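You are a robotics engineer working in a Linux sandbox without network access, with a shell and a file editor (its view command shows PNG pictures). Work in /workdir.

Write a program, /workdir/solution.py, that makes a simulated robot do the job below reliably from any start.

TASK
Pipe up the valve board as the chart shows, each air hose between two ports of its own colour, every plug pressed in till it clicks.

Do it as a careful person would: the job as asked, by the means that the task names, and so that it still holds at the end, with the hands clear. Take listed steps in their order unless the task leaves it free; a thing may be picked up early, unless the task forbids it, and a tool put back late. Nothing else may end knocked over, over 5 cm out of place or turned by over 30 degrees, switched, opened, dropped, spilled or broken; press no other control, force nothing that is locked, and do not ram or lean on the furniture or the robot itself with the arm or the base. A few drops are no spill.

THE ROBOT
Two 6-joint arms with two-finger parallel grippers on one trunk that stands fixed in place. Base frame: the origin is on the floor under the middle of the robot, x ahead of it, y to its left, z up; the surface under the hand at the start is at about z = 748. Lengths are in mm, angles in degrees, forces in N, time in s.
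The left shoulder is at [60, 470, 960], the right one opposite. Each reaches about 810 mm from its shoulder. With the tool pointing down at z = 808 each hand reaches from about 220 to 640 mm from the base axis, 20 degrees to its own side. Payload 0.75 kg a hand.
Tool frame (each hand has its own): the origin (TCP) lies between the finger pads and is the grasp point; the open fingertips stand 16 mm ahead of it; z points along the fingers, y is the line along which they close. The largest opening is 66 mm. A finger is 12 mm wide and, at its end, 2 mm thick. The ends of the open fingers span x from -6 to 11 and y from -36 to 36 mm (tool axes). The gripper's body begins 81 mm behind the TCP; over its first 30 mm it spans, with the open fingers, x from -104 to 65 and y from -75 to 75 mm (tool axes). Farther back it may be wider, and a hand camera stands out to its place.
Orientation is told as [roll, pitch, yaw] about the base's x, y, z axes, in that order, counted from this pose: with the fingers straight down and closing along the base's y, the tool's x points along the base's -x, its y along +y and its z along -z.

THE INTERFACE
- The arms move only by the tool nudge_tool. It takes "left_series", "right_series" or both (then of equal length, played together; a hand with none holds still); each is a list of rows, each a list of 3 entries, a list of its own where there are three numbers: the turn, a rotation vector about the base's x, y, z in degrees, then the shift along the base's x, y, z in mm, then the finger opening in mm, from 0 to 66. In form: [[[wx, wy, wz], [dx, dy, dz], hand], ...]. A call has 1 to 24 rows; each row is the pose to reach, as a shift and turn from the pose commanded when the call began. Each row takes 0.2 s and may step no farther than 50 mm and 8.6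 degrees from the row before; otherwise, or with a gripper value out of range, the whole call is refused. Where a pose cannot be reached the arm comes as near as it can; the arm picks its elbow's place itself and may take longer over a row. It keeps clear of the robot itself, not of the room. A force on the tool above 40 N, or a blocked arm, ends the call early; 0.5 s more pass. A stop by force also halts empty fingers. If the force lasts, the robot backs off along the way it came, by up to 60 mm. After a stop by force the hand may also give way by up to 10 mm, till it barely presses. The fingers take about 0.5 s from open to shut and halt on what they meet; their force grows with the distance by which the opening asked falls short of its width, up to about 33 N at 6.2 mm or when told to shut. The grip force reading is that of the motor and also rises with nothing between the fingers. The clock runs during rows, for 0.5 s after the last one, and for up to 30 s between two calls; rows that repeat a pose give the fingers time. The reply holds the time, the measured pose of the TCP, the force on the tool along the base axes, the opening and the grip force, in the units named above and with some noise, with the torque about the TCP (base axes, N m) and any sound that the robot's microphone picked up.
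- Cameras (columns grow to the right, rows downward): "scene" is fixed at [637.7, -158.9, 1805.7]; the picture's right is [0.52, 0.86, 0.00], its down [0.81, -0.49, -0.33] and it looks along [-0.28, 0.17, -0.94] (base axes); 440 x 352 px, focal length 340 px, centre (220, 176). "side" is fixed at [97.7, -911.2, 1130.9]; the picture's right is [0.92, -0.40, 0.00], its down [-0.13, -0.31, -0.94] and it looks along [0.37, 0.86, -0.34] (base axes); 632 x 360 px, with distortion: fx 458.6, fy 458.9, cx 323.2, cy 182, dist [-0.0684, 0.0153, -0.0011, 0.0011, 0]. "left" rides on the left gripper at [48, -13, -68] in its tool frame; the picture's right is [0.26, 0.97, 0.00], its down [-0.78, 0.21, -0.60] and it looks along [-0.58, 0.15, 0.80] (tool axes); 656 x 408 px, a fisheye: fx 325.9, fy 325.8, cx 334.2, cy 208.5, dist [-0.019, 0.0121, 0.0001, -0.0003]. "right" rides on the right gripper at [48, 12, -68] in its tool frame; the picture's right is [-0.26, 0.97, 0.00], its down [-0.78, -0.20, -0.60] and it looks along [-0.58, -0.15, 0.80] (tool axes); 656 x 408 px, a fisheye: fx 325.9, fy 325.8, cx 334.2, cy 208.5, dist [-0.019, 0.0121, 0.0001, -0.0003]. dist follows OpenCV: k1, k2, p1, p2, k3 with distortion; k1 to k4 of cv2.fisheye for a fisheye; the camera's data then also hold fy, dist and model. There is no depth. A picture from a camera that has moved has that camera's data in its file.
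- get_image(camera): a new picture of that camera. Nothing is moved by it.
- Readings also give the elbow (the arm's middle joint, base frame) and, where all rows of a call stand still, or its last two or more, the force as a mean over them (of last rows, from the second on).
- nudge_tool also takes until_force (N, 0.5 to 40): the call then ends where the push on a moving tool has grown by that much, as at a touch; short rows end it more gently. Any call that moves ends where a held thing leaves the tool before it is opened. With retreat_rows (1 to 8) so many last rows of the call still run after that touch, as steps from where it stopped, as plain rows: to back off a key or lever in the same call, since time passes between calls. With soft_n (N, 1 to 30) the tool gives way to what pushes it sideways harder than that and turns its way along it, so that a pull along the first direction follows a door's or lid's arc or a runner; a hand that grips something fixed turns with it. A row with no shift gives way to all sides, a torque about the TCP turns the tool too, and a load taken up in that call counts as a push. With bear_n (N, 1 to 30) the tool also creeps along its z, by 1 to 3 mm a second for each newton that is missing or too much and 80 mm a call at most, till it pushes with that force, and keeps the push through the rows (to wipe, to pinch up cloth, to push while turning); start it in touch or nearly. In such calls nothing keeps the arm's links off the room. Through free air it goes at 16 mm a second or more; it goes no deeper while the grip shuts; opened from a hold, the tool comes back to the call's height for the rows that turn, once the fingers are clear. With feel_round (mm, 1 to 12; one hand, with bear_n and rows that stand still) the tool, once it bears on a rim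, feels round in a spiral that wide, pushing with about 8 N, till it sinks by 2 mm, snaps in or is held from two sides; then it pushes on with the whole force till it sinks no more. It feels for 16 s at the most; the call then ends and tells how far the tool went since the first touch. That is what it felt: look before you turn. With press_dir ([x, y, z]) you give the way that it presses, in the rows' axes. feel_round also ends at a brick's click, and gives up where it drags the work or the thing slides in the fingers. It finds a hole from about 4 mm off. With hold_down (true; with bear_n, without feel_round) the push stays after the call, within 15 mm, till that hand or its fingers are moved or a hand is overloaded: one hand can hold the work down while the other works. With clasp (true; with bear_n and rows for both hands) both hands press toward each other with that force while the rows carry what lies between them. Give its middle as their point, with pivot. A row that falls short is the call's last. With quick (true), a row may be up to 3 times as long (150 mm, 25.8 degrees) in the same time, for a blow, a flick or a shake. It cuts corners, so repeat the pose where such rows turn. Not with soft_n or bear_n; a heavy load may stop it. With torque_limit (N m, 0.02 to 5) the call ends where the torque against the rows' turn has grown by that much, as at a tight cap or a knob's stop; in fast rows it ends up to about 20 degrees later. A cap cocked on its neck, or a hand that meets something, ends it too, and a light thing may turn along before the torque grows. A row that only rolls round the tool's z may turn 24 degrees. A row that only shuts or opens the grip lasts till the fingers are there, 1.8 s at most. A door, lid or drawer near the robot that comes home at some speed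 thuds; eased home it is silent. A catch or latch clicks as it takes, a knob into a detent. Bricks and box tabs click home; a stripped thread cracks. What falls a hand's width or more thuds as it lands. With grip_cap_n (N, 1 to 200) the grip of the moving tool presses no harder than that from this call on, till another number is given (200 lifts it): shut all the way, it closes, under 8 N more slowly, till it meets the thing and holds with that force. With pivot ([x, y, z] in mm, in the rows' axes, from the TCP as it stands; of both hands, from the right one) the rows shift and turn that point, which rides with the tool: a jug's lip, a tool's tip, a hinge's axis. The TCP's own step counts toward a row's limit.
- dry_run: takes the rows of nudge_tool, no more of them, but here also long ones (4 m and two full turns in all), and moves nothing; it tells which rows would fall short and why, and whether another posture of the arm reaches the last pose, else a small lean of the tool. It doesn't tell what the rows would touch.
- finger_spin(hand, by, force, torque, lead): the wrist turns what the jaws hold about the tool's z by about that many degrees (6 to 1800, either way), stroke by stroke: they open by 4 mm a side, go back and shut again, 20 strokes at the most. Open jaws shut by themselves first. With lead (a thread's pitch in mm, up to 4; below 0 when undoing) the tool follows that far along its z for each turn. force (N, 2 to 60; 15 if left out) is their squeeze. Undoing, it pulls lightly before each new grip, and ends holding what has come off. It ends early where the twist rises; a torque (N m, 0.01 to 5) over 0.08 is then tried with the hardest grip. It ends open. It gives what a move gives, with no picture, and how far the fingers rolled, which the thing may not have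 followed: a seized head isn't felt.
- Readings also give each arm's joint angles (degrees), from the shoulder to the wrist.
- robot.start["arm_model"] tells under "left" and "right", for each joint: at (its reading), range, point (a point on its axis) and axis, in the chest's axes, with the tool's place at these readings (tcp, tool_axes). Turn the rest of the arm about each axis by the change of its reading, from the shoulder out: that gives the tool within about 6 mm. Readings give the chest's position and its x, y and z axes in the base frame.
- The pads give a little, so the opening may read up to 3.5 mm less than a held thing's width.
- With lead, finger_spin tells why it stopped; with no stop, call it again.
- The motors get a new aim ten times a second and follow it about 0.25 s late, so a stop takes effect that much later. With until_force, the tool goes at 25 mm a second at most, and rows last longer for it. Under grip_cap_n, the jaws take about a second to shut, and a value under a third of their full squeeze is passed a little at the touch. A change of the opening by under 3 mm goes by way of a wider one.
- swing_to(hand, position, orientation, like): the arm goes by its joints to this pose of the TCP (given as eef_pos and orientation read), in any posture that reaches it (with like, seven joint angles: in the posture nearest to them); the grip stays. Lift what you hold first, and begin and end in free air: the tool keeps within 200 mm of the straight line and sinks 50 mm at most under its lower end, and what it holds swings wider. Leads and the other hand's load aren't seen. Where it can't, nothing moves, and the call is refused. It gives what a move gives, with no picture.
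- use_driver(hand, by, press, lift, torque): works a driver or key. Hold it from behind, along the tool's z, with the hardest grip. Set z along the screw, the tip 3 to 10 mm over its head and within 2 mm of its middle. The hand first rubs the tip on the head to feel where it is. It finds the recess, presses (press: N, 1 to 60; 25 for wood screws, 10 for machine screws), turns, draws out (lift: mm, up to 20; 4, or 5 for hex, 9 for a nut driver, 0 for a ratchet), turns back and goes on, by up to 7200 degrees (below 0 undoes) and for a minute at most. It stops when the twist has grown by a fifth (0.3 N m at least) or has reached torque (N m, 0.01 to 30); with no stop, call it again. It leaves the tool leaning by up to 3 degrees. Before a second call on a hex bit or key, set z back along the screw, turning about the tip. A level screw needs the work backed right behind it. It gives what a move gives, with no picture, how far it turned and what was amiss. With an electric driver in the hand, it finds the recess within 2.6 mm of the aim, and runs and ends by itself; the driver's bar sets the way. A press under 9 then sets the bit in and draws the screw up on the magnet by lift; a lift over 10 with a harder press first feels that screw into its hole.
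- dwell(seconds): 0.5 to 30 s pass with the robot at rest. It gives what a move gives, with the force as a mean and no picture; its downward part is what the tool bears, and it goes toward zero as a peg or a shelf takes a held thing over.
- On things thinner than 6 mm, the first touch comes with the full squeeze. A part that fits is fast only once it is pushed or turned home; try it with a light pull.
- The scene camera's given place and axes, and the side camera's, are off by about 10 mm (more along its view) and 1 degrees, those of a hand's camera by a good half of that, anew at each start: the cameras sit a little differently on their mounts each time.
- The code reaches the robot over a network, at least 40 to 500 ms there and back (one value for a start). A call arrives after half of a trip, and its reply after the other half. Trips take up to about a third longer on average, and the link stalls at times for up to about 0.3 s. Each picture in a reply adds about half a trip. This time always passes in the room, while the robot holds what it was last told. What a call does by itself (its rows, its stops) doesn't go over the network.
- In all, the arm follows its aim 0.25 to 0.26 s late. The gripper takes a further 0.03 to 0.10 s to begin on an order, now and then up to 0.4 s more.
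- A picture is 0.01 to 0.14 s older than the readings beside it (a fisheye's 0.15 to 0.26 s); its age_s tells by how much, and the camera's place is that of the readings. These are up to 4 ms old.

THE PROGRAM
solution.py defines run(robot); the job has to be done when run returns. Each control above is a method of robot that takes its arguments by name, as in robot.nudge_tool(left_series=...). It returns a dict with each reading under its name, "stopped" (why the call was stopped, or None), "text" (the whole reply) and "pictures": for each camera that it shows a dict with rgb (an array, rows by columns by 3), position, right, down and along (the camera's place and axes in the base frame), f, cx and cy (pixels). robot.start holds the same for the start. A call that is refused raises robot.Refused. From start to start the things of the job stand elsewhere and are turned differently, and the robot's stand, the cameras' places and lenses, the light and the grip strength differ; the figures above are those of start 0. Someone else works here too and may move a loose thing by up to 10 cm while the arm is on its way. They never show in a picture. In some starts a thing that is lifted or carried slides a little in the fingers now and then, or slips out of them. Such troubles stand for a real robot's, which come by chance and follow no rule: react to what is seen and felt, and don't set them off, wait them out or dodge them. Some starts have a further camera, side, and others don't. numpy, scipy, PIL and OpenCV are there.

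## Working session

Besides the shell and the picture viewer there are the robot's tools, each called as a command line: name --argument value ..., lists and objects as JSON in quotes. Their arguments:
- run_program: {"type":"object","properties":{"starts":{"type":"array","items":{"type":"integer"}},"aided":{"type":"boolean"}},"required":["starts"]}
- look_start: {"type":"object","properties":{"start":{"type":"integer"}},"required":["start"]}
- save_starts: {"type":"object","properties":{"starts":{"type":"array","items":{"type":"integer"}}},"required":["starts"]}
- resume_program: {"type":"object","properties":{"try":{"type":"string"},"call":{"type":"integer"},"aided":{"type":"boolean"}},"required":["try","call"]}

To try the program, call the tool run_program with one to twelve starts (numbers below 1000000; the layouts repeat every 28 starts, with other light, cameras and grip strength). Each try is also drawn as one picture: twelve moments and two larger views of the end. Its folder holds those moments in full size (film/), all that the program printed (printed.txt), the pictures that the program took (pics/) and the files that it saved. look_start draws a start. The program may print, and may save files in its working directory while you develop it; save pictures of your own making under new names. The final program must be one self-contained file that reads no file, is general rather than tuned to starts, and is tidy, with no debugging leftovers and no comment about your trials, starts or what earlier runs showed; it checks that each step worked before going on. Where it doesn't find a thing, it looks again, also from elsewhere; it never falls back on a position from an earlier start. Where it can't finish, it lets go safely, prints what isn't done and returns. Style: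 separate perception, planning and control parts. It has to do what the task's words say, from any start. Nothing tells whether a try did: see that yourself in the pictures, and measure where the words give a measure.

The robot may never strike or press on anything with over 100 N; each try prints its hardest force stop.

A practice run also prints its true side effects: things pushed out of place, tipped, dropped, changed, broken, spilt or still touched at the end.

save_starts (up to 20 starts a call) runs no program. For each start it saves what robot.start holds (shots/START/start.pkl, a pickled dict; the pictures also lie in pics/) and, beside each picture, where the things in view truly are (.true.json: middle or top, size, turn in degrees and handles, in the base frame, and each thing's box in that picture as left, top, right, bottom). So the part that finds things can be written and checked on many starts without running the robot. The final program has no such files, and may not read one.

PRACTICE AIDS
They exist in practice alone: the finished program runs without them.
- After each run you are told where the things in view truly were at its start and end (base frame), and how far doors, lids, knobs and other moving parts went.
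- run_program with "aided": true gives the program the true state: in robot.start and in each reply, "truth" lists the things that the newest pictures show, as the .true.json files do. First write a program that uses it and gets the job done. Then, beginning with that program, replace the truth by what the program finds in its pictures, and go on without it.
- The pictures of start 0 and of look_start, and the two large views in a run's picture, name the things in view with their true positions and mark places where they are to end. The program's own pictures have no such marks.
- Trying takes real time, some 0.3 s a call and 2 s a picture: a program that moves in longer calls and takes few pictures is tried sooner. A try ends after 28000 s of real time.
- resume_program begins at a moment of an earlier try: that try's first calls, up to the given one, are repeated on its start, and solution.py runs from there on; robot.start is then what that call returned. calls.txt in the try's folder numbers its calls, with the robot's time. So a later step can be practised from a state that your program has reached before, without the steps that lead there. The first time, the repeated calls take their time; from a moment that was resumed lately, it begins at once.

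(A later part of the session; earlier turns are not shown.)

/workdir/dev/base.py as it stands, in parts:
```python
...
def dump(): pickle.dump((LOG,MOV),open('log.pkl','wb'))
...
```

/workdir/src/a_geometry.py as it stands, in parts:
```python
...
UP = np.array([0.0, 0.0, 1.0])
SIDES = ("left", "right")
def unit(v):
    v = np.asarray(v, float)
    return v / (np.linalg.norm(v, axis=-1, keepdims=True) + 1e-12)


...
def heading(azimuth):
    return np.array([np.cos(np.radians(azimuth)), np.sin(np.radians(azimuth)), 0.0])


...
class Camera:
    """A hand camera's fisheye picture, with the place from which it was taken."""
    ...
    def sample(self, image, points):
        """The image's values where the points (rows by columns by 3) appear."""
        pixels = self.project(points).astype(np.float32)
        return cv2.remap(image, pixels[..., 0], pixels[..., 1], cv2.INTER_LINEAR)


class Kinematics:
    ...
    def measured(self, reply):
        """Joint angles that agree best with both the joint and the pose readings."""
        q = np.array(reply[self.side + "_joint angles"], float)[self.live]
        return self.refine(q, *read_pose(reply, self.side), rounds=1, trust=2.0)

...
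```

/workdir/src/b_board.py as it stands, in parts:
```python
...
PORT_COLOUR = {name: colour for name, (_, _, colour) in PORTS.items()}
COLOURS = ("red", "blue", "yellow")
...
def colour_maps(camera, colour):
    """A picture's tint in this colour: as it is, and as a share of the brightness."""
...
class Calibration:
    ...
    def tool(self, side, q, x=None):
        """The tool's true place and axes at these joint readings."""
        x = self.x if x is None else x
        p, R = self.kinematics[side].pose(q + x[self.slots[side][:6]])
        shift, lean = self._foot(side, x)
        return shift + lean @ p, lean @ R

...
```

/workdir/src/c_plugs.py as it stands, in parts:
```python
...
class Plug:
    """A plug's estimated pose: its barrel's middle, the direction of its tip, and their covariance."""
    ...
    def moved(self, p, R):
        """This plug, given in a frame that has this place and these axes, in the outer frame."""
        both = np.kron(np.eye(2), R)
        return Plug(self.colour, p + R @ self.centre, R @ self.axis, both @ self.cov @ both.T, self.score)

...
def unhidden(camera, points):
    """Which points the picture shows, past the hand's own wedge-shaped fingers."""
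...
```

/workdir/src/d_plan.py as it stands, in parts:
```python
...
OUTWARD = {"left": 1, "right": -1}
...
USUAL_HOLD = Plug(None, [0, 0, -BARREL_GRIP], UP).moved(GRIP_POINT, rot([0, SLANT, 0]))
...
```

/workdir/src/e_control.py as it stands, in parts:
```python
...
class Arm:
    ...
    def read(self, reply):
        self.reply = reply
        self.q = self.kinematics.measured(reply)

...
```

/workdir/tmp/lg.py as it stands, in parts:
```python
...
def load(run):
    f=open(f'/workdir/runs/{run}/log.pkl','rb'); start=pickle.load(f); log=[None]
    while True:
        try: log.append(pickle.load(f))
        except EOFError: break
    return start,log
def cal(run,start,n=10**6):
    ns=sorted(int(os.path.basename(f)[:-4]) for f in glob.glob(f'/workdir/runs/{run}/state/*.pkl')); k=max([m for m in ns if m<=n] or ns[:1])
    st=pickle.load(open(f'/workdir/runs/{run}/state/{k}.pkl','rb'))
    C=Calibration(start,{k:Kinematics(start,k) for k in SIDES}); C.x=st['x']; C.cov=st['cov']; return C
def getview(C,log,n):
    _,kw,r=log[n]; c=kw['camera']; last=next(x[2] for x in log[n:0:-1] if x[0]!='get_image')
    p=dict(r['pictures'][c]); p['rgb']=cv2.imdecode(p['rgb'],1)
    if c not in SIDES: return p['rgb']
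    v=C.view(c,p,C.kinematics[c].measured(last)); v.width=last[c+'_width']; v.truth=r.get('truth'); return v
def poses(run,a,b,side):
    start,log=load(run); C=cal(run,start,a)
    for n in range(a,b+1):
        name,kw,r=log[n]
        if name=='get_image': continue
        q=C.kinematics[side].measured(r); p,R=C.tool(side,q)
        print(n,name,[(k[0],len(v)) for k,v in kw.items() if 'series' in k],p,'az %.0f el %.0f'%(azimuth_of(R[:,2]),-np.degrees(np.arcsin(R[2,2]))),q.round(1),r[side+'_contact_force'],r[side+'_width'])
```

```bash
cd /workdir; W=200 tmp/L 018_start73 261 292 'reach miss\|lying' | head -40; python3 - <<'E'
exec(open('/workdir/tmp/lg.py').read())
poses('018_start73',302,306,'left'); poses('018_start73',317,317,'left'); poses('018_start73',317,317,'right'); print(); poses('018_start61',364,369,'left')
E
W=200 tmp/L 018_start61 335 361 'reach miss\|lying\|push'
```

```text
[261 563s] entry [(0.0), (-0.7), (-1.3), (-2.0), (-2.7)]
[261 563s] SEAT left CLAMP A -10
[261 563s] goal left [-208. -20. 69.] az -10 el 25 q [72. 43. 87. -85. 56. 125.]
[264 569s] hold [3.08 -0.59 15.66] [73.76 2.74] tip [29.96 -0.21 23.49] score 0.65 w 11.2
[264 569s] hover CLAMP A -10 ports ['P', '1A', '1B', '3B', 'CLAMP A', 'CLAMP B'] local [0.02 -0.05 0.38] q [64.31 51.74 72.44 -85.71 49.76 117.59]
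[266 574s] TROUBLE the plug has turned in the left hand
[268 574s] offer [-121. -120. 220.] az -35 el 20 q [62. 44. 56. -64. 30. 74.]
[271 586s] grasp 117 cost 5.3 toward 119 slant 80
[273 593s] sight [488.18 -129.62 1004.48] [-0.02 -0.03 -1.] moved [5.03 -2.86 -0.58] score 0.67 0 truth ([95.0, 129.9, -192.5], 0)
[276 596s] sight [487.45 -129.55 1004.09] [-0.03 -0.03 -1.] moved [-0.72 0.07 -0.4] score 0.55 0 truth ([95.8, 129.8, -192.1], 0)
[277 598s] closed 5.1 33.3
[283 608s] offer [-139. -168. 205.] az 80 el 20 q [17. 14. 110. 88. 58. -119.]
[286 615s] grasp -82 cost 4.8 toward -83 slant 55
[288 620s] sight [453.69 -150.88 1020.34] [-0.04 -0.06 -1.] moved [-0.66 3.72 1.03] score 0.74 0 truth ([129.7, 151.4, -208.4], 0)
[292 625s] sight [452.91 -151.41 1021.01] [-0.04 -0.05 -1.] moved [-0.77 -0.53 0.68] score 0.64 0 truth ([130.5, 151.9, -209.0], 0)
[292 625s] TROUBLE the left arm can't go straight there
302 nudge_tool [('l', 18)] [ 447.41  -99.15 1017.14] az -85 el 25 [ 46.   40.8  57.6  61.6  42.9 -68.1] [-12.2, 13.9, -0.4] 49.8
304 nudge_tool [('l', 7)] [ 453.89 -141.32 1028.2 ] az -85 el 31 [ 49.   60.8  14.3  37.8  59.7 -37.4] [-5.9, 6.4, 1.3] 36.0
305 nudge_tool [('l', 1)] [ 453.5  -141.28 1025.27] az -85 el 31 [ 49.1  58.6  19.1  38.5  57.4 -39.1] [13.8, -12.9, -1.5] 36.0
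306 nudge_tool [('l', 1)] [ 453.54 -141.08 1024.09] az -85 el 31 [ 49.1  58.4  19.5  38.5  57.3 -39.1] [15.6, -14.5, -0.1] 36.0
317 nudge_tool [('l', 18)] [ 449.91  -98.48 1020.65] az -86 el 26 [ 45.7  41.3  55.9  60.6  44.3 -66.9] [-12.9, 14.3, -0.1] 49.9
317 nudge_tool [('l', 18)] [ 452.33 -168.12 1001.59] az 80 el 20 [  17.4   13.5  110.4   88.2   58.4 -118.2] [10.1, 3.5, -4.5] 5.1

364 nudge_tool [('l', 1)] [ 408.48 -110.61  821.09] az -10 el 37 [ 70.1  66.1  39.9 -53.7  57.1  85.3] [4.3, -16.1, 18.9] 10.8
365 nudge_tool [('l', 1)] [ 408.75 -110.53  821.35] az -9 el 37 [ 70.1  66.5  38.8 -53.3  57.9  84.6] [-3.2, -1.3, 8.2] 10.8
366 nudge_tool [('l', 3)] [ 411.16 -106.56  814.29] az -8 el 38 [ 69.7  67.2  38.6 -52.7  58.2  84. ] [-4.8, 13.1, 3.2] 21.9
367 nudge_tool [('l', 4)] [ 406.72 -107.44  821.65] az -9 el 37 [ 70.2  65.5  40.9 -54.   57.7  85.8] [-8.6, 23.8, 4.6] 24.8
368 swing_to [] [ 407.12 -107.07  822.18] az -9 el 37 [ 70.2  65.5  40.8 -53.9  57.9  85.7] [-4.7, 12.6, 0.4] 22.8
369 swing_to [] [ 407.16 -107.35  822.49] az -9 el 37 [ 70.2  65.6  40.7 -53.9  57.9  85.7] [-4.5, 11.0, -0.5] 22.8
[335 820s] sight [355.6 -34.48 1035.17] [-0.19 -0.18 -0.97] moved [-0.02 -0.23 0.09] score 0.41 2 truth ([64.1, 103.1, -223.5], 1)
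[336 823s] closed 12.3 32.4
[337 823s] hold [4.17 0.22 11.49] [54.2 -0.16] tip [26.88 0.18 27.86] score 0.19 w 12.3
[338 830s] awkward left CLAMP B 0.0 0.0 True
[338 830s] awkward right 3B 0.0 0.0 True
[338 830s] entry [(0.0), (-0.7), (-1.3), (-2.0), (-2.7)]
[338 830s] SEAT right 3B 90
[338 830s] goal right [-1. -220. 70.] az 89 el 35 q [11. 38. 88. 63. 61. -117.]
[338 830s] goal left [-155. -91. 205.] az -15 el 35 q [72. 41. 54. -50. 61. 74.]
[341 841s] hold [4.16 -0.21 11.06] [58.06 1.01] tip [27.92 0.05 25.88] score 0.18 w 12.6
[341 841s] hover 3B 90 ports ['3B', 'CLAMP B', 'SHUTTLE A'] local [1.03 0.02 -0.75] q [20.56 43.89 80.71 65.78 54.83 -112.02]
[343 845s] try -1.7 0.0 tip [1.31 0.41 -0.26]
[347 851s] TEXT ['heard: snap']
[353 862s] entry [(0.0), (-0.7), (-1.3), (-2.0), (-2.7)]
[353 862s] SEAT left CLAMP B -10
[353 862s] goal left [-201. -98. 70.] az -10 el 36 q [78. 52. 60. -58. 60. 96.]
[356 868s] hold [5.17 -0.02 9.92] [53.14 -0.99] tip [27.57 -0.31 26.71] score 0.17 w 11.9
[356 868s] hover CLAMP B -10 ports ['P', '1A', 'CLAMP B'] local [-0.32 -0.04 -0.1] q [70.14 63.23 40.96 -53.55 58.42 84.27]
[359 873s] try -1.7 0.0 tip [0.6 -0.73 -0.38]
```

```bash
cd /workdir; tmp/S 018_start83 | cut -c1-600; grep -n "snared\|dangling" runs/018_start83/log.txt | sed 's/  */ /g' | cut -c1-200; sed -n '/^def hanging_plugs/,/^def seated_score/p' src/c_plugs.py; cat tmp/pv.py
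```

```text
== 018_start83
60 
 2A rl from l(599,236) | 93 r:2A@80 | 108 l:DOOR A@-80 | 136 
 2B rl from l(453,224) | 166 r:2B@80 | 188 l:DOOR B@-10 | 221 
 3A rl from l(361,189) | 253 r:3A@90 | 268 l:CLAMP A@-20 | 295 LINK (3B, CLAMP B) (right, left) right  505.32 -335.43 748.31 | 330 r:3B@90 | 346 l:CLAMP B@-40 | 375 LINK (1B, SHUTTLE B) (left, right) right  289.99 -354.43 746.93 | 405 l:1B@-90 | 421 r:SHUTTLE B@10 | 452 LINK (1A, SHUTTLE A) (left, right) right  478.79 -311.88 747.65 | 480 !! the blue hose came up tangled | 506 LINK (1A, SHUTTLE A) (left, right) right  347.08 -256.14 748.35 | 533 !! the blue hose came up tangled | 558 LINK (1A, SHUTTLE A) (left, right) right  491.21 -367.25 745.59 | 587 !! the blue hose came up tangled | 613 LI
 1A lr from l(337,48) | 774 !! the blue plug isnt where it was | 822 
 1A lr from l(484,91) | 824 !! the blue plug isnt where it was | 869 
 1A lr from l(455,24) | 871 !! the blue plug isnt where it was | 919 
 1A lr from l(447,37) | 921 !! the blue plug isnt where it was | 942 !! something holds the left arm back | 991 
 1A lr from l(447,21) | 997 !! the blue plug isnt where it was | 1045 
 1A lr from l(359,68) | 1049 !! the blue plug isnt where it was | 1055 END cpu 432 | 
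39:[74 186s] dangling [ 472.38 272.25 1114.16] score 0.75 rel [ 93.13 -11.78 -165.23] camera [ 411.78 -72.4 1098.19]
40:[74 186s] snared 0
95:[151 336s] dangling [ 414.75 185.98 1086.71] score 0.75 rel [ 35.72 -98.54 -195.54] camera [ 411.85 -74.46 1096.55]
96:[151 336s] snared 0
156:[237 496s] dangling [ 404.52 189.66 1111.69] score 0.81 rel [ 23.71 -94.58 -169.65] camera [ 412.39 -73.22 1098.07]
157:[237 496s] snared 0
207:[310 636s] dangling [ 410.92 -279.28 1102.21] score 0.77 rel [ 30.79 97.13 -177.66] camera [ 413.61 -16.6 1098.74]
208:[310 636s] snared 0
262:[388 793s] dangling [ 393.09 -283.7 1114.19] score 0.73 rel [ 13.6 93.89 -169.71] camera [ 412.19 -17.76 1098.43]
263:[388 793s] snared 0
315:[469 957s] dangling [ 475.45 -357.53 1100.45] score 0.68 rel [ 94.94 17.6 -179.42] camera [ 412.39 -16.8 1097.71]
316:[469 957s] snared 7828
330:[522 1085s] dangling [ 414.7 -281.36 1095.5 ] score 0.80 rel [ 32.18 94.59 -183.74] camera [ 413.26 -16.5 1096.62]
331:[522 1085s] snared 8103
346:[576 1213s] dangling [ 474.78 -362.16 1104.46] score 0.70 rel [ 95.09 13.23 -176.16] camera [ 414.38 -17.98 1097.1 ]
347:[576 1213s] snared 10600
361:[628 1342s] dangling [ 414.02 -280.25 1083.81] score 0.79 rel [ 33.06 95.64 -195.93] camera [ 413.67 -16.97 1098.23]
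362:[628 1342s] snared 8757
377:[682 1470s] dangling [ 493.41 -346.76 1080.14] score 0.69 rel [ 111.76 27.69 -201.03] camera [ 415.98 -15.18 1099.33]
378:[682 1470s] snared 9406
def hanging_plugs(camera, held, expected):
    """The plugs that could be the free end of a hose that hangs from a held plug, the clearest first."""
    def near(points):
        return ((np.linalg.norm(points[:, :2] - expected[:2], axis=1) < 190) & (np.abs(points[:, 2] - expected[2]) < 140)
                & (np.linalg.norm(points - held.centre, axis=1) > 60))

    plugs = []
    for view in gradings(camera):
        for plug in find_plugs(view, held.colour, near, 0.2):
            axis = 0.22 * unit((held.centre - plug.centre) * [1, 1, 0]) - UP
            plugs.append(fit_plug(view, Plug(held.colour, plug.centre, axis).blurred(20, 8), plug))
    return sorted(plugs, key=lambda plug: -plug.score)


def snared(camera, held, expected):
    """Whether a hose of another colour hangs on a held one; above the horizon nothing else has such colours."""
    across, z = np.meshgrid(np.arange(-160, 160), np.arange(camera.p[2], held.centre[2] + 90))
    points = (held.centre + expected) * [0.5, 0.5, 0] + across[..., None] * unit(np.cross(UP, expected - camera.p)) + z[..., None] * UP
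    shares = {colour: camera.sample(colour_maps(camera, colour)[1], points) for colour in COLOURS}
    own = shares.pop(held.colour)
    count = np.sum((np.max(list(shares.values()), axis=0) > np.maximum(own + 0.05, 0.25)) & unhidden(camera, points))
    say('  snared', count)  #DEV
    return count > 150


def seated_score(camera, calibration, port):
exec(open('/workdir/tmp/lg.py').read())
run=sys.argv[1]; start,log=load(run); ims=[]
for n in map(int,sys.argv[2:]):
    while log[n][0]!='get_image': n+=1
    p=list(log[n][2]['pictures'].values())[0]; im=cv2.imdecode(p['rgb'],1)[...,::-1].copy()
    s=408/im.shape[0]; im=cv2.resize(im,None,fx=s,fy=s); o=np.zeros((408,656,3),np.uint8); w=min(656,im.shape[1]); x0=(im.shape[1]-w)//2; o[:,:w]=im[:,x0:x0+w]
    cv2.putText(o,'%d %s'%(n,log[n][1]['camera']),(5,20),0,0.6,(0,0,255),2); ims.append(o)
if len(ims)%2: ims.append(ims[0]*0)
cv2.imwrite('tmp/o.png',np.vstack([np.hstack(ims[i:i+2]) for i in range(0,len(ims),2)]))
```

```bash
cd /workdir; python3 tmp/pv.py 018_start83 469 522 388 682 471 684; grep -n "def colour_maps" -A22 src/b_board.py
```

```text
32:def colour_maps(camera, colour):
33-    """A picture's tint in this colour: as it is, and as a share of the brightness."""
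34-    if colour not in camera.cache:
35-        smooth = cv2.GaussianBlur(camera.rgb.astype(np.float32), (0, 0), 0.6)
36-        for name, tint in tints(smooth).items():
37-            camera.cache[name] = tint, np.clip(tint / (smooth.max(axis=2) + 20) - camera.pale, 0, 0.45)
38-    return camera.cache[colour]
39-
40-
41-def ground_grid(low, high, z, scale):
42-    """Points of a level plane, so many to the mm; rows run along x and columns along y."""
43-    x, y = np.meshgrid(np.arange(low[0], high[0], 1 / scale), np.arange(low[1], high[1], 1 / scale), indexing="ij")
44-    return np.stack([x, y, np.full_like(x, z)], axis=-1)
45-
46-
47-def circle(centre, axis, radius, count=32):
48-    u = unit(np.cross(axis, [0.6, 0.8, 0] if abs(axis[2]) > 0.7 else UP))
49-    angles = np.arange(count) * 2 * np.pi / count
50-    return centre + radius * (np.outer(np.cos(angles), u) + np.outer(np.sin(angles), np.cross(axis, u)))
51-
52-
53-def cap_points(port):
54-    return np.vstack([circle(port + height * UP, UP, radius) for height, radius in CAP_PROFILE])
```

View /workdir/tmp/o.png

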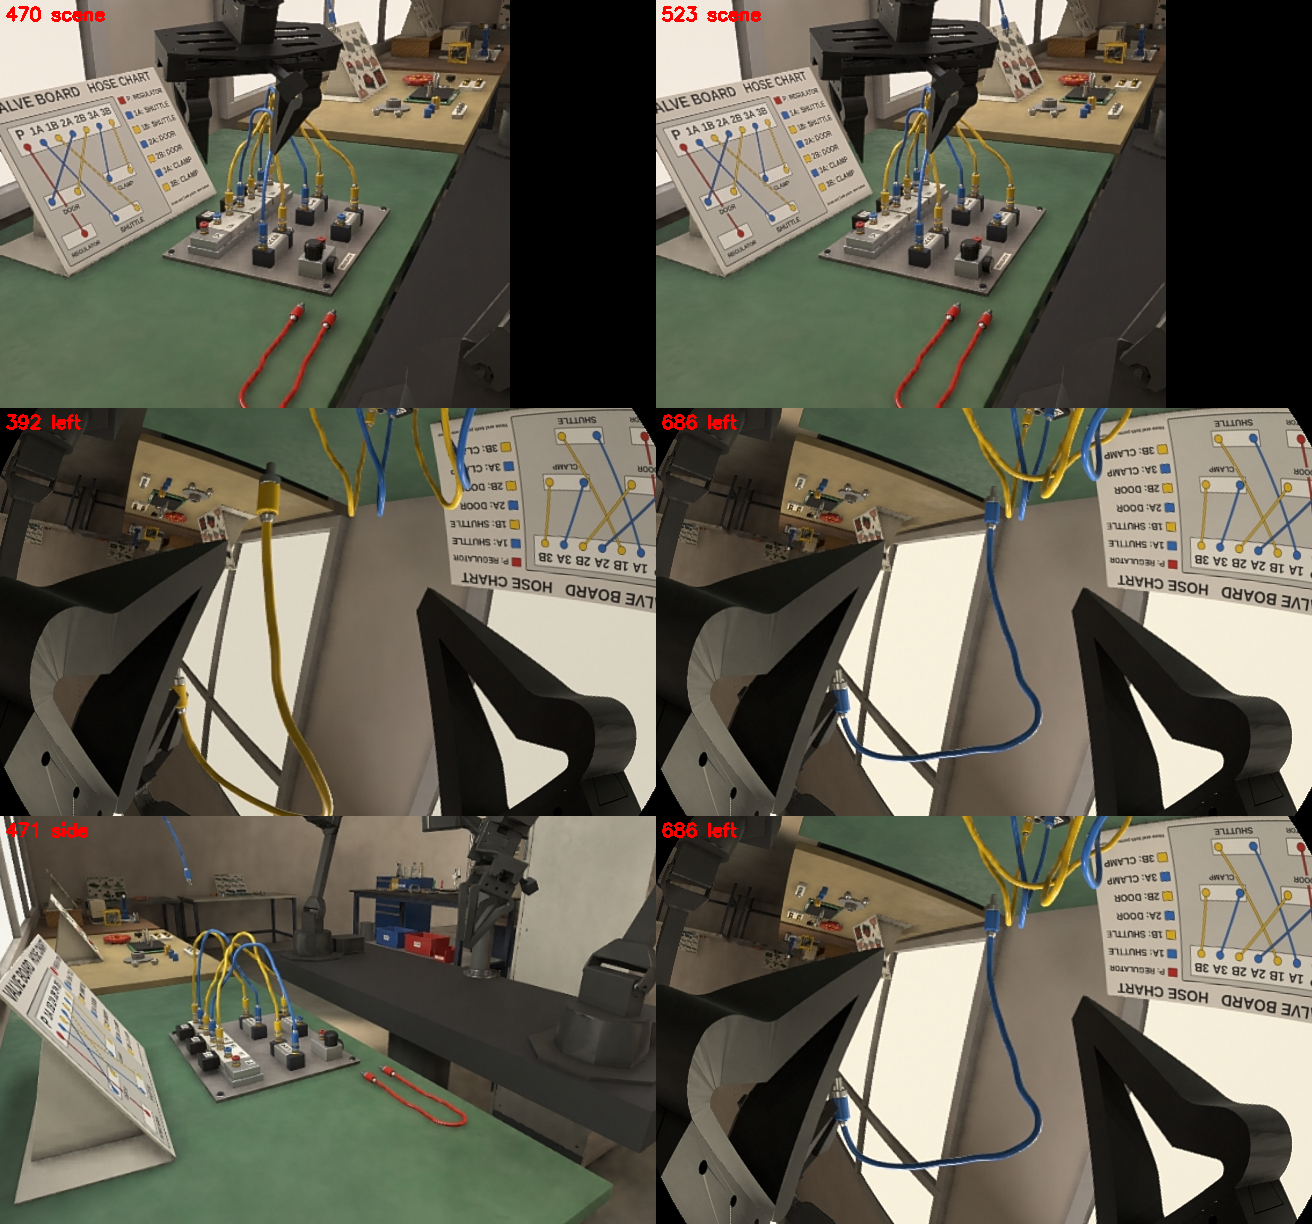

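```bash
cd /workdir; grep "snared" runs/01[3-8]*/log.txt | awk '$NF>20' | sed 's/  */ /g; s/runs.//; s/.log.txt//' ; cat > tmp/sn.py <<'E'
exec(open('/workdir/tmp/rm.py').read())
def case(run,n):
    start,log=load(run); C=cal(run,start,n)
    k=max(i for i in range(1,n+1) if log[i][0]=='get_image' and log[i][1]['camera'] in SIDES); v=getview(C,log,k)
    side='left' if log[k][1]['camera']=='right' else 'right'; last=next(x[2] for x in log[k:0:-1] if x[0]!='get_image')
    p,R=C.tool(side,C.kinematics[side].measured(last))
    L=open(f'/workdir/runs/{run}/log.txt').read().split('\n'); i=next(i for i,l in enumerate(L) if l.startswith('[%d '%n) and 'snared' in l)
    link=next(l for l in L[i::-1] if 'LINK' in l).split("'")[1]
    held=USUAL_HOLD.moved(p,R); held.colour=PORT_COLOUR[link]
    return v,held,p+92*heading(-OUTWARD[side]*45)-180*UP
def grid(camera,held,expected):
    across, z = np.meshgrid(np.arange(-160, 160), np.arange(camera.p[2], held.centre[2] + 90))
    return (held.centre + expected) * [0.5, 0.5, 0] + across[..., None] * unit(np.cross(UP, expected - camera.p)) + z[..., None] * UP
if __name__=='__main__':
    import re
    cases=[]
    for f in sorted(glob.glob('/workdir/runs/01[3-8]*/log.txt')):
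        for l in open(f):
            m=re.match(r'\[(\d+) .*snared (\d+)',l)
            if m: cases.append((f.split('/')[-2],int(m[1]),int(m[2])))
    out=[]
    import functools; load=functools.lru_cache(1)(load)
    for run,n,c in cases:
        v,held,e=case(run,n); v.cache={}; out.append((run,n,c,{k:x for k,x in v.__dict__.items() if k!='truth'},held.__dict__,e))
    pickle.dump(out,open('/workdir/tmp/sn.pkl','wb')); print(len(out))
E
python3 tmp/sn.py
```

```text
017_start31:[143 334s] snared 29
018_start73:[145 340s] snared 129
018_start73:[231 506s] snared 37
018_start83:[469 957s] snared 7828
018_start83:[522 1085s] snared 8103
018_start83:[576 1213s] snared 10600
018_start83:[628 1342s] snared 8757
018_start83:[682 1470s] snared 9406
249
```

```bash
cd /workdir; grep -l "snared\|tangled" runs/*/log.txt | tr '\n' ' ' | cut -c1-600; grep "tangled" runs/01[0-7]*/log.txt | head; cat > tmp/sn2.py <<'E'
__name__='x'
exec(open('/workdir/tmp/sn.py').read())
D=pickle.load(open('/workdir/tmp/sn.pkl','rb'))
def mk(d):
    v=Camera.__new__(Camera); v.__dict__.update(d[3]); v.cache={}; h=Plug.__new__(Plug); h.__dict__.update(d[4]); return v,h,d[5]
def thin(camera,held,expected,size=21):
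    points=grid(camera,held,expected)
    shares = {colour: camera.sample(colour_maps(camera, colour)[1], points) for colour in COLOURS}
    own = shares.pop(held.colour); k=np.ones((size,size),np.uint8)
    masks=[(s>np.maximum(own+0.05,0.25))&(cv2.morphologyEx(s,cv2.MORPH_TOPHAT,k)>0.12) for s in shares.values()]
    return np.any(masks,axis=0)&unhidden(camera,points),points,shares
ims=[]
res=[(int(thin(*mk(d))[0].sum()),d[0],d[1],d[2]) for d in D]; print(sorted(res)[::-1][:12])
for d in [d for d in D if d[2]>100][:3]:
    v,h,e=mk(d); m,pts,sh=thin(v,h,e); im=v.sample(v.rgb,pts)[::-1,:,::-1]; s=np.max(list(sh.values()),axis=0)[::-1]
    o=np.hstack([im,cv2.cvtColor((s*560).astype(np.uint8),8),cv2.cvtColor(m[::-1].astype(np.uint8)*255,8)]); ims.append(o)
cv2.imwrite('/workdir/tmp/o.png',np.vstack(ims))
E
python3 tmp/sn2.py
```

```text
runs/013_start1/log.txt runs/013_start11/log.txt runs/013_start13/log.txt runs/013_start14/log.txt runs/013_start15/log.txt runs/013_start19/log.txt runs/013_start25/log.txt runs/013_start3/log.txt runs/013_start7/log.txt runs/013_start9/log.txt runs/014_start14/log.txt runs/014_start15/log.txt runs/014_start3/log.txt runs/015_start29/log.txt runs/015_start39/log.txt runs/015_start41/log.txt runs/015_start47/log.txt runs/015_start52/log.txt runs/015_start53/log.txt runs/017_start28/log.txt runs/017_start31/log.txt runs/017_start34/log.txt runs/017_start35/log.txt runs/017_start37/log.txt runs/
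runs/013_start9/log.txt:[592 1186s] TROUBLE the blue hose came up tangled
[(321, '018_start83', 576, 10600), (265, '018_start83', 628, 8757), (259, '018_start83', 682, 9406), (236, '018_start83', 522, 8103), (144, '018_start83', 469, 7828), (26, '017_start31', 143, 29), (0, '018_start83', 388, 0), (0, '018_start83', 310, 0), (0, '018_start83', 237, 0), (0, '018_start83', 151, 0), (0, '018_start83', 74, 0), (0, '018_start82', 657, 0)]
```

View /workdir/tmp/o.png

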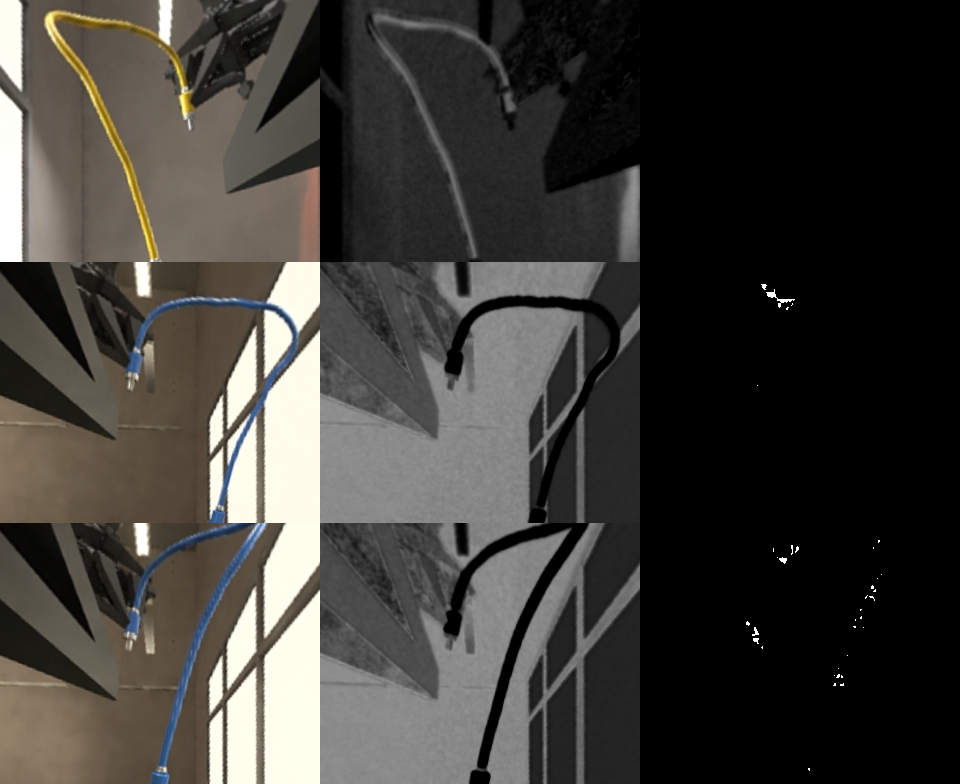

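```bash
cd /workdir; cat > tmp/sn3.py <<'E'
exec(open('/workdir/tmp/sn2.py').read().split('def thin')[0])
rows=[]
for d in D:
    v,h,e=mk(d); pts=grid(v,h,e); ok=unhidden(v,pts)
    sh={c:v.sample(colour_maps(v,c)[1],pts) for c in COLOURS}; own=sh.pop(h.colour); oth=np.max(list(sh.values()),axis=0)
    rows.append([COLOURS.index(h.colour)]+[np.sum((own>t)&(own>oth+0.05)&ok) for t in (0.25,0.35,0.42)]+[np.sum((oth>t)&(oth>own+0.05)&ok) for t in (0.25,0.35,0.42)])
r=np.array(rows)
for k,c in enumerate(COLOURS):
    x=r[r[:,0]==k]; print(c,len(x),'own p0/10/50',np.percentile(x[:,1:4],[0,10,50],axis=0).T.round().tolist(),'other max',x[:,4:].max(axis=0))
E
python3 tmp/sn3.py; W=220 tmp/L 018_start83 682 775 'reach miss\|push \|lying'
```

```text
red 31 own p0/10/50 [[2288.0, 3023.0, 3767.0], [1590.0, 2179.0, 2695.0], [1052.0, 1517.0, 1894.0]] other max [0 0 0]
blue 106 own p0/10/50 [[1030.0, 1861.0, 2558.0], [382.0, 920.0, 1548.0], [2.0, 106.0, 578.0]] other max [10759     0     0]
yellow 112 own p0/10/50 [[1777.0, 3336.0, 4347.0], [1259.0, 2590.0, 3282.0], [805.0, 1931.0, 2515.0]] other max [126   0   0]
[682 1470s] dangling [493.41 -346.76 1080.14] score 0.69 rel [111.76 27.69 -201.03] camera [415.98 -15.18 1099.33]
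[682 1470s] snared 9406
[686 1478s] hanging [451.55 -96.21 1008.03] [-0.23 0.07 -0.97] score 0.71 rel [109.8 32.53 -203.46] truth ([0.5, -6.5, -0.3], 9)
[690 1484s] hanging [374.31 -23.25 1032.64] [-0.21 0.07 -0.98] score 0.77 rel [108.9 33.29 -206.48] truth ([1.6, -7.4, -0.9], 9)
[692 1488s] sight [374.92 -26.14 1032.12] [-0.2 -0.01 -0.98] moved [0.61 -2.9 -0.52] score 0.59 0 truth ([0.9, -3.8, -0.3], 9)
[693 1488s] sight [375.12 -26.24 1032.01] [-0.2 -0.01 -0.98] moved [0.2 -0.1 -0.11] score 0.61 0 truth ([0.7, -3.7, -0.2], 9)
[693 1488s] grasp -68 cost 2.5 toward -73 slant 55
[695 1492s] sight [376.05 -26.36 1032.01] [-0.17 -0.02 -0.99] moved [0.93 -0.12 -0.] score 0.59 0 truth ([-0.5, -3.5, -0.1], 9)
[698 1496s] sight [372.4 -42.77 1039.53] [-0.14 -0.01 -0.99] moved [-3.65 -16.41 7.52] score 0.60 0 truth ([-1.2, -6.2, 0.4], 8)
[701 1498s] sight [376.01 -34.67 1033.29] [-0.19 -0.01 -0.98] moved [3.61 8.1 -6.24] score 0.62 0 truth ([-2.3, -4.3, 0.6], 9)
[704 1500s] sight [381.72 -19.02 1024.44] [-0.23 0.02 -0.97] moved [5.71 15.64 -8.84] score 0.44 3 truth ([0.3, -4.1, -0.7], 11)
[705 1502s] closed 8.8 26.1
[706 1504s] TROUBLE the left hand missed the blue hose
[712 1511s] TEXT ['stopped in row 6 (right hand): the held thing left the tool; the commanded pose is now the measured one']
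[727 1548s] TROUBLE no hose is to be had
[772 1665s] choice -11.5 ('1A', 'SHUTTLE A') left [337.31 48.56 850.77]
[772 1665s] choice -11.0 ('1A', 'SHUTTLE A') left [447.92 29.73 900.88]
[772 1665s] choice -10.7 ('1A', 'SHUTTLE A') left [485.62 97.41 850.79]
[772 1665s] LINK ('1A', 'SHUTTLE A') ('left', 'right') left [337.31 48.56 850.77]
[774 1674s] sight [334.98 52.48 849.84] [0.42 0.04 -0.91] moved [-2.33 3.92 -0.93] score 0.01 2 truth ([54.2, 25.1, -17.7], 15)
[774 1674s] TROUBLE the blue plug isn't where it was
```

```bash
cd /workdir; python3 tmp/pv.py 018_start83 695 698 701 704 707 708; python3 - <<'E'
exec(open('/workdir/tmp/lg.py').read())
poses('018_start83',694,716,'left'); poses('018_start83',710,713,'right')
E
```

```text
694 nudge_tool [('l', 15)] [ 353.8    25.67 1043.68] az -76 el 38 [ 49.3   7.9  97.6  41.5  32.2 -41.4] [1.5, -0.8, 6.1] 50.3
696 nudge_tool [('l', 7)] [ 375.43  -19.43 1040.74] az -75 el 37 [ 51.4  16.4  86.7  37.3  31.4 -37.3] [-8.5, 12.1, -0.6] 35.3
697 nudge_tool [('l', 1)] [ 375.65  -19.74 1040.89] az -75 el 37 [ 51.4  16.4  86.6  37.2  31.3 -37.3] [-8.2, 11.3, -1.7] 35.3
699 nudge_tool [('l', 3)] [ 371.26  -36.11 1048.08] az -73 el 37 [ 53.7  17.8  83.2  31.3  31.  -31.8] [-7.6, 12.3, -2.4] 35.3
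700 nudge_tool [('l', 1)] [ 371.37  -36.21 1048.28] az -73 el 37 [ 53.7  17.8  83.1  31.2  31.  -31.8] [-7.1, 12.3, -1.5] 35.3
702 nudge_tool [('l', 2)] [ 375.32  -29.51 1042.43] az -75 el 38 [ 52.2  18.   83.5  34.5  32.8 -33.1] [-0.9, -1.2, 4.1] 35.3
703 nudge_tool [('l', 1)] [ 375.39  -29.37 1042.08] az -75 el 38 [ 52.2  18.1  83.6  34.6  32.8 -33.3] [-1.3, -0.4, 3.3] 35.3
705 nudge_tool [('l', 4)] [ 374.57  -28.53 1039.22] az -75 el 38 [ 52.1  18.1  84.   35.   32.8 -33.9] [1.3, -2.0, 4.7] 8.8
706 nudge_tool [('l', 3)] [ 374.01  -29.06 1039.63] az -76 el 38 [ 52.1  18.1  84.   35.5  32.8 -34.3] [-0.6, -0.4, 1.4] 29.8
709 nudge_tool [('l', 3)] [ 374.13  -29.01 1039.69] az -75 el 38 [ 52.1  18.1  84.   35.4  32.8 -34.3] [0.0, 1.2, -0.5] 21.7
710 nudge_tool [('l', 4)] [ 369.46   -9.9  1058.22] az -75 el 38 [ 51.2  13.9  86.5  34.5  34.5 -33.6] [10.4, -14.3, 0.1] 21.7
711 nudge_tool [('l', 4)] [ 357.47   36.3  1105.86] az -75 el 38 [ 48.1   4.4  90.3  33.6  40.7 -33.1] [9.7, -12.0, 1.6] 21.7
712 nudge_tool [('l', 12)] [ 368.97  157.54 1090.93] az -66 el 48 [ 37.3  -7.5 102.2  25.2  49.2 -31.8] [-9.4, 7.5, -3.9] 21.7
713 swing_to [] [ 369.08  157.22 1091.04] az -66 el 48 [ 37.3  -7.5 102.1  25.4  49.3 -31.9] [-0.9, -1.2, -3.7] 21.7
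714 swing_to [] [ 369.09  157.32 1091.12] az -66 el 48 [ 37.3  -7.5 102.1  25.4  49.3 -32. ] [-1.2, -0.5, -1.7] 21.7
715 nudge_tool [('r', 13)] [ 369.32  157.58 1091.32] az -66 el 48 [ 37.2  -7.5 102.1  25.5  49.4 -32. ] [-1.0, -2.5, -2.0] 21.7
716 nudge_tool [('r', 16)] [ 369.28  157.88 1091.33] az -66 el 48 [ 37.1  -7.5 102.1  25.5  49.4 -32. ] [0.2, -1.8, -1.4] 21.7
710 nudge_tool [('l', 4)] [ 265.05  -55.21 1238.58] az 44 el 45 [ 70.8  -0.3  66.7 -19.   74.4  24.3] [-1.3, -2.5, -1.5] 11.0
711 nudge_tool [('l', 4)] [ 265.12  -55.19 1238.47] az 44 el 45 [ 70.8  -0.3  66.7 -19.1  74.4  24.3] [-0.5, -2.4, -2.0] 11.0
712 nudge_tool [('l', 12)] [ 264.96  -54.69 1238.41] az 44 el 45 [ 70.9  -0.2  66.6 -19.   74.4  24.2] [-0.6, 1.9, 2.3] 0.3
713 swing_to [] [ 265.03  -54.28 1238.69] az 44 el 45 [ 70.8  -0.3  66.6 -19.   74.2  24.2] [2.1, 5.8, 7.2] 0.3
```

View /workdir/tmp/o.png

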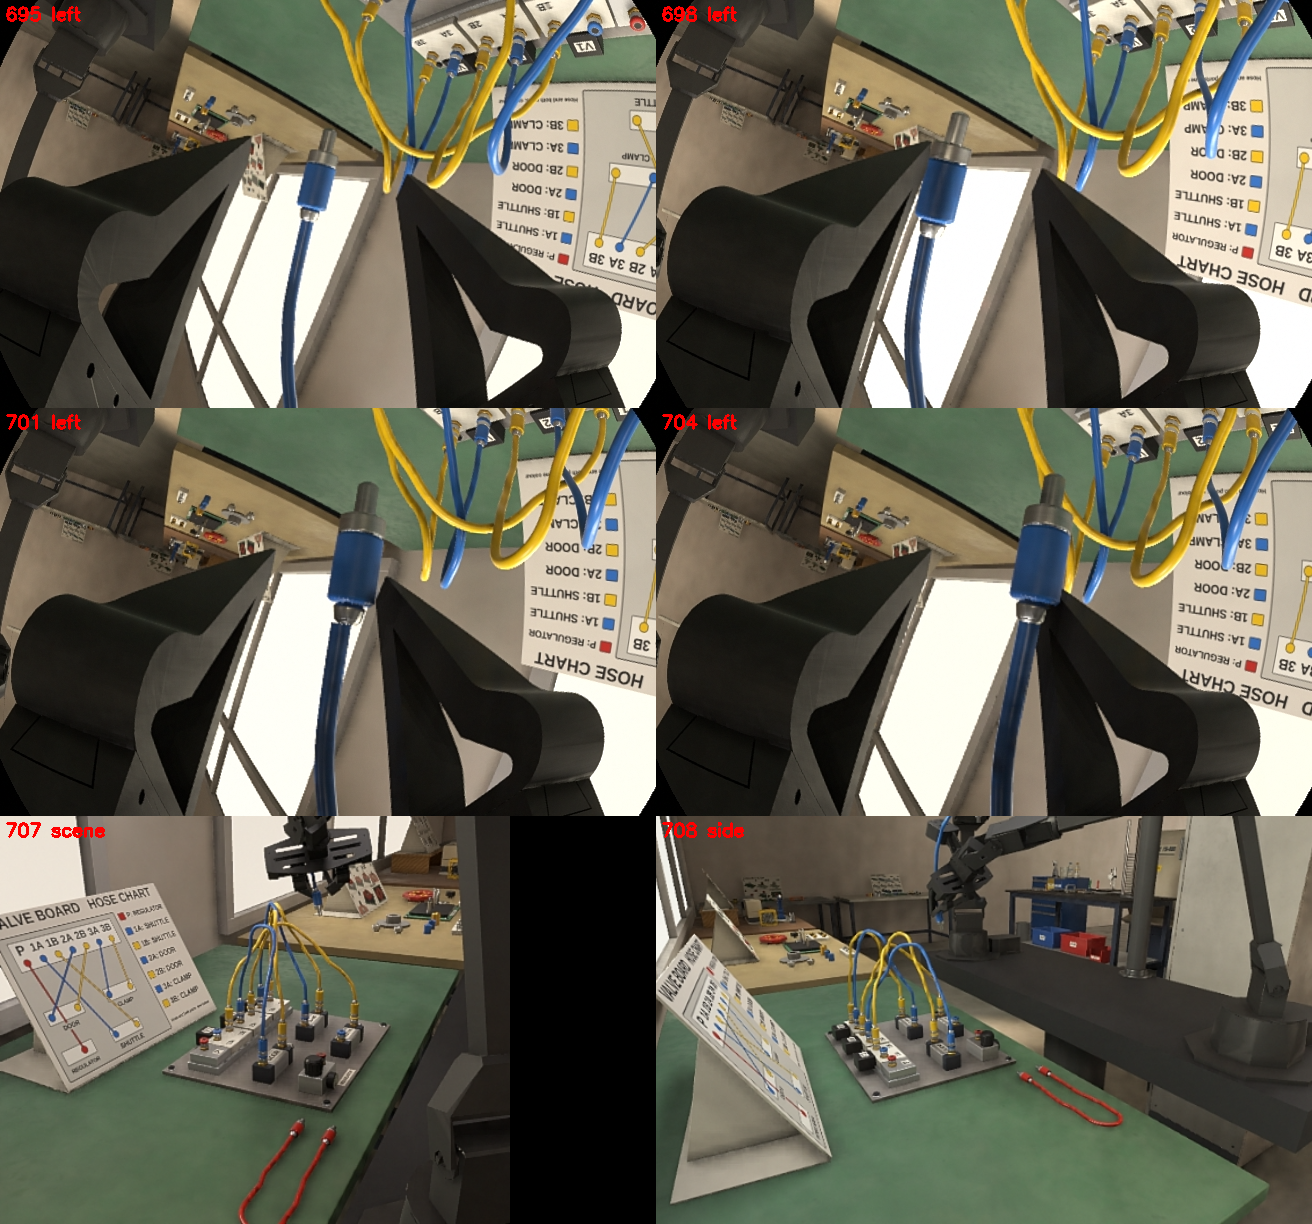

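```bash
cd /workdir; grep "lying" runs/018_start83/log.txt | awk '{n=substr($1,2)+0} n>715' | sed 's/  */ /g; s/\[ /[/g' | grep -v " 74[0-9][].]" | cut -c1-90 | head -14; echo; for r in 57 60 71 74 82; do echo == $r; grep -B4 "TROUBLE" runs/018_start$r/log.txt | grep -v "reach miss\|^--" | sed 's/  */ /g; s/\[ /[/g; s/ \]/]/g' | cut -c1-165; done
```

```text
[749 1589s] lying blue [337.31 48.56 850.77] -9 score 0.53 7.0 0.0
[749 1589s] lying blue [464.36 21.15 862.34] -32 score 0.46 7.0 0.0
[749 1589s] lying blue [447.92 29.73 900.88] 9 score 0.45 7.0 0.0
[749 1589s] lying blue [485.62 97.41 850.79] 15 score 0.37 7.0 0.0
[799 1722s] lying blue [207.83 306.74 751.92] 5 score 0.33 2.5 0.0
[799 1722s] lying blue [484.42 91.88 852.94] -5 score 0.57 7.0 0.0
[799 1722s] lying blue [450.15 31.71 888.96] 10 score 0.54 7.0 0.0
[846 1852s] lying blue [284.71 478.51 750.34] -40 score 0.25 2.5 0.0
[846 1852s] lying blue [478.58 89.52 846.82] -8 score 0.58 7.0 0.0
[846 1852s] lying blue [455.48 24.62 902.95] 6 score 0.39 7.0 0.0
[896 1985s] lying blue [447.91 37.37 888.49] 14 score 0.55 7.0 0.0
[896 1985s] lying blue [486.71 88.42 849.17] -17 score 0.44 7.0 0.0
[917 2046s] lying yellow [603.03 15.83 819.68] 78 score 0.31 7.0 0.0
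[968 2161s] lying blue [286.38 479.04 751.02] -42 score 0.25 2.5 0.0

== 57
[340 736s] push 17 tip [0.15 -0.54 -12.29] F [-15.4, -7.3, 23.3] w 12.6 ['snap']
[341 738s] push 2 tip [-0.14 -0.36 -12.07] F [-8.8, -4.1, 2.4] w 12.6 ['snap']
[345 746s] offer [-121. -99. 220.] az -85 el 20 q [50. 54. 37. 56. 39. -62.]
[346 754s] TEXT ['stopped in row 18 (left hand): the held thing left the tool; the commanded pose is now the measured one']
[348 756s] TROUBLE the left hand lost its hold
== 60
[573 1108s] sight [383.4 27.13 1028.4] [-0.23 -0.06 -0.97] moved [8.92 2.64 -5.11] score 0.49 0 truth ([2.6, 5.4, -0.7], 12)
[576 1110s] sight [392.72 28.27 1020.62] [-0.24 -0.03 -0.97] moved [9.32 1.14 -7.78] score 0.55 0 truth ([3.4, 5.0, -0.9], 12)
[576 1110s] TROUBLE the right hand pushes the hose away
== 71
[531 1019s] push 15 tip [3.45 -2.65 -16.86] F [6.3, -19.4, 19.5] w 11.4 ['snap']
[532 1020s] push 2 tip [2.7 -0.33 -16.13] F [13.9, 13.1, -6.8] w 11.4 ['snap']
[533 1021s] push -3 tip [0.28 -1.62 -13.03] F [9.1, -1.2, -10.6] w 11.3 ['snap']
[534 1022s] push -7 tip [-1.13 10.62 2.51] F [1.2, -1.7, -7.9] w 11.6 ['snap']
[536 1025s] TROUBLE the plug didn't click into SHUTTLE A
[540 1029s] SEAT right SHUTTLE A 20
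[540 1029s] goal right [-236. -11. 67.] az 20 el 34 q [78. 24. 118. -90. 43. 130.]
[543 1035s] hold [-2.51 -0.08 10.93] [67.31 1.67] tip [23.32 0.23 21.73] score 0.38 w 11.6
[543 1035s] hover SHUTTLE A 20 ports ['P', 'REGULATOR', 'SHUTTLE A'] local [-0.61 -0.12 0.18] q [72.78 29.22 111.83 -94. 40.51 130.41]
[545 1039s] TROUBLE the plug has turned in the right hand
== 74
[293 598s] at plug [3.57 -0.19 11.13] F [-2.8 0.1 5.7] [-11.9 -0.8 6.1]
[295 601s] closed 12.4 29.7
[296 601s] hold [3.65 -1.13 11.84] [55.77 3.47] tip [26.79 -0.18 27.58] score 0.61 w 12.4
[303 624s] snared 0
[319 663s] TROUBLE the yellow hose doesn't hang free
[345 726s] TROUBLE the yellow hose doesn't hang free
[367 769s] TROUBLE the yellow hose doesn't hang free
[393 831s] TROUBLE the yellow hose doesn't hang free
== 82
[215 450s] push 4 tip [-1.13 0.67 -7.95] F [-4.6, 9.2, 6.7] w 11.2 ['snap']
[216 451s] push 7 tip [-1.11 0.13 -11.44] F [-9.7, 10.6, 12.1] w 11.2 ['snap']
[217 452s] push -3 tip [-1.14 -2.19 -6.81] F [-9.0, 2.4, -10.2] w 11.1 ['snap']
[218 453s] push -7 tip [8.51 1.53 5.36] F [6.4, -13.0, -9.7] w 11.1 ['snap']
[220 457s] TROUBLE the plug didn't click into DOOR B
[451 914s] goal left [1. 111. 69.] az -90 el 35 q [22. 45. 75. 67. 57. -104.]
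[451 914s] goal right [-195. -68. 150.] az 30 el 55 q [62. 12. 104. -30. 39. 52.]
[454 925s] hold [3.19 -0.44 11.11] [64.46 0.92] tip [28.46 -0.24 23.18] score 0.40 w 11.2
[454 925s] hover 1B -90 ports ['1B', 'SHUTTLE B'] local [-0.63 0.31 -0.18] q [27.76 51.74 65.62 66.38 53.11 -98.16]
[456 930s] TROUBLE the plug has turned in the left hand
[591 1188s] at plug [2.22 -1.24 11.68] F [3.7 1.2 5.3] [-7.7 5.7 13.4]
[594 1192s] closed 12.8 25.4
[595 1192s] hold [2.47 -0.28 12.04] [55.88 2.37] tip [25.65 0.37 27.74] score 0.55 w 12.8
[596 1193s] TROUBLE the left hand lost its hold
```

```bash
cd /workdir; python3 tmp/pv.py 018_start74 302 307 312 317; W=200 tmp/L 018_start74 393 470 'reach miss\|push \|lying\|sight\|choice' | head -20
```

```text
[393 831s] TROUBLE the yellow hose doesn't hang free
[421 902s] LINK ('3B', 'CLAMP B') ('right', 'left') right [335.06 -345.49 747.65]
[425 913s] at plug [3.17 0.16 11.6] F [-10.4 -2.4 5.4] [-9.4 -2.1 8.3]
[427 915s] closed 12.6 29.6
[428 915s] hold [3.57 -1.05 11.46] [54.63 -2.14] tip [26.4 -1.65 27.66] score 0.66 w 12.6
[434 933s] dangling [470.74 -378.67 1118.25] score 0.73 rel [91.41 2.06 -164.69] camera [414.16 -22.04 1097.82]
[434 933s] snared 0
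[438 942s] hanging [429.96 -120.27 1046.37] [-0.28 0.06 -0.96] score 0.73 rel [90.21 10.07 -166.62] truth ([105.6, 25.7, -234.8], 1)
[442 949s] hanging [375.65 -27.4 1033.2] [-0.27 0.06 -0.96] score 0.74 rel [91.04 6.96 -167.33] truth ([44.8, 43.8, -221.5], 0)
[445 954s] grasp -86 cost 2.5 toward -86 slant 55
[451 964s] closed 12.3 29.9
[452 964s] hold [2.26 -0.2 10.11] [54.72 -0.75] tip [25.12 -0.42 26.28] score 0.58 w 12.3
[453 969s] awkward left CLAMP B 3.3 2.9 True
[453 969s] awkward right 3B 0.0 0.0 True
[453 969s] entry [(0.0), (-0.7), (-1.3), (-2.0), (-2.7)]
[453 969s] SEAT right 3B 90
[453 969s] goal right [-1. -219. 70.] az 91 el 35 q [5. 38. 89. 61. 66. -117.]
[453 969s] goal left [-139. -52. 205.] az -30 el 35 q [70. 38. 62. -50. 43. 64.]
[456 980s] hold [3.93 -1.04 11.01] [56.54 -0.5] tip [27.29 -1.17 26.45] score 0.59 w 12.5
[456 980s] hover 3B 90 ports ['3B', 'CLAMP B', 'SHUTTLE A'] local [0.97 0.62 -0.13] q [14.25 41.7 85.02 65.12 58.77 -113.63]
```

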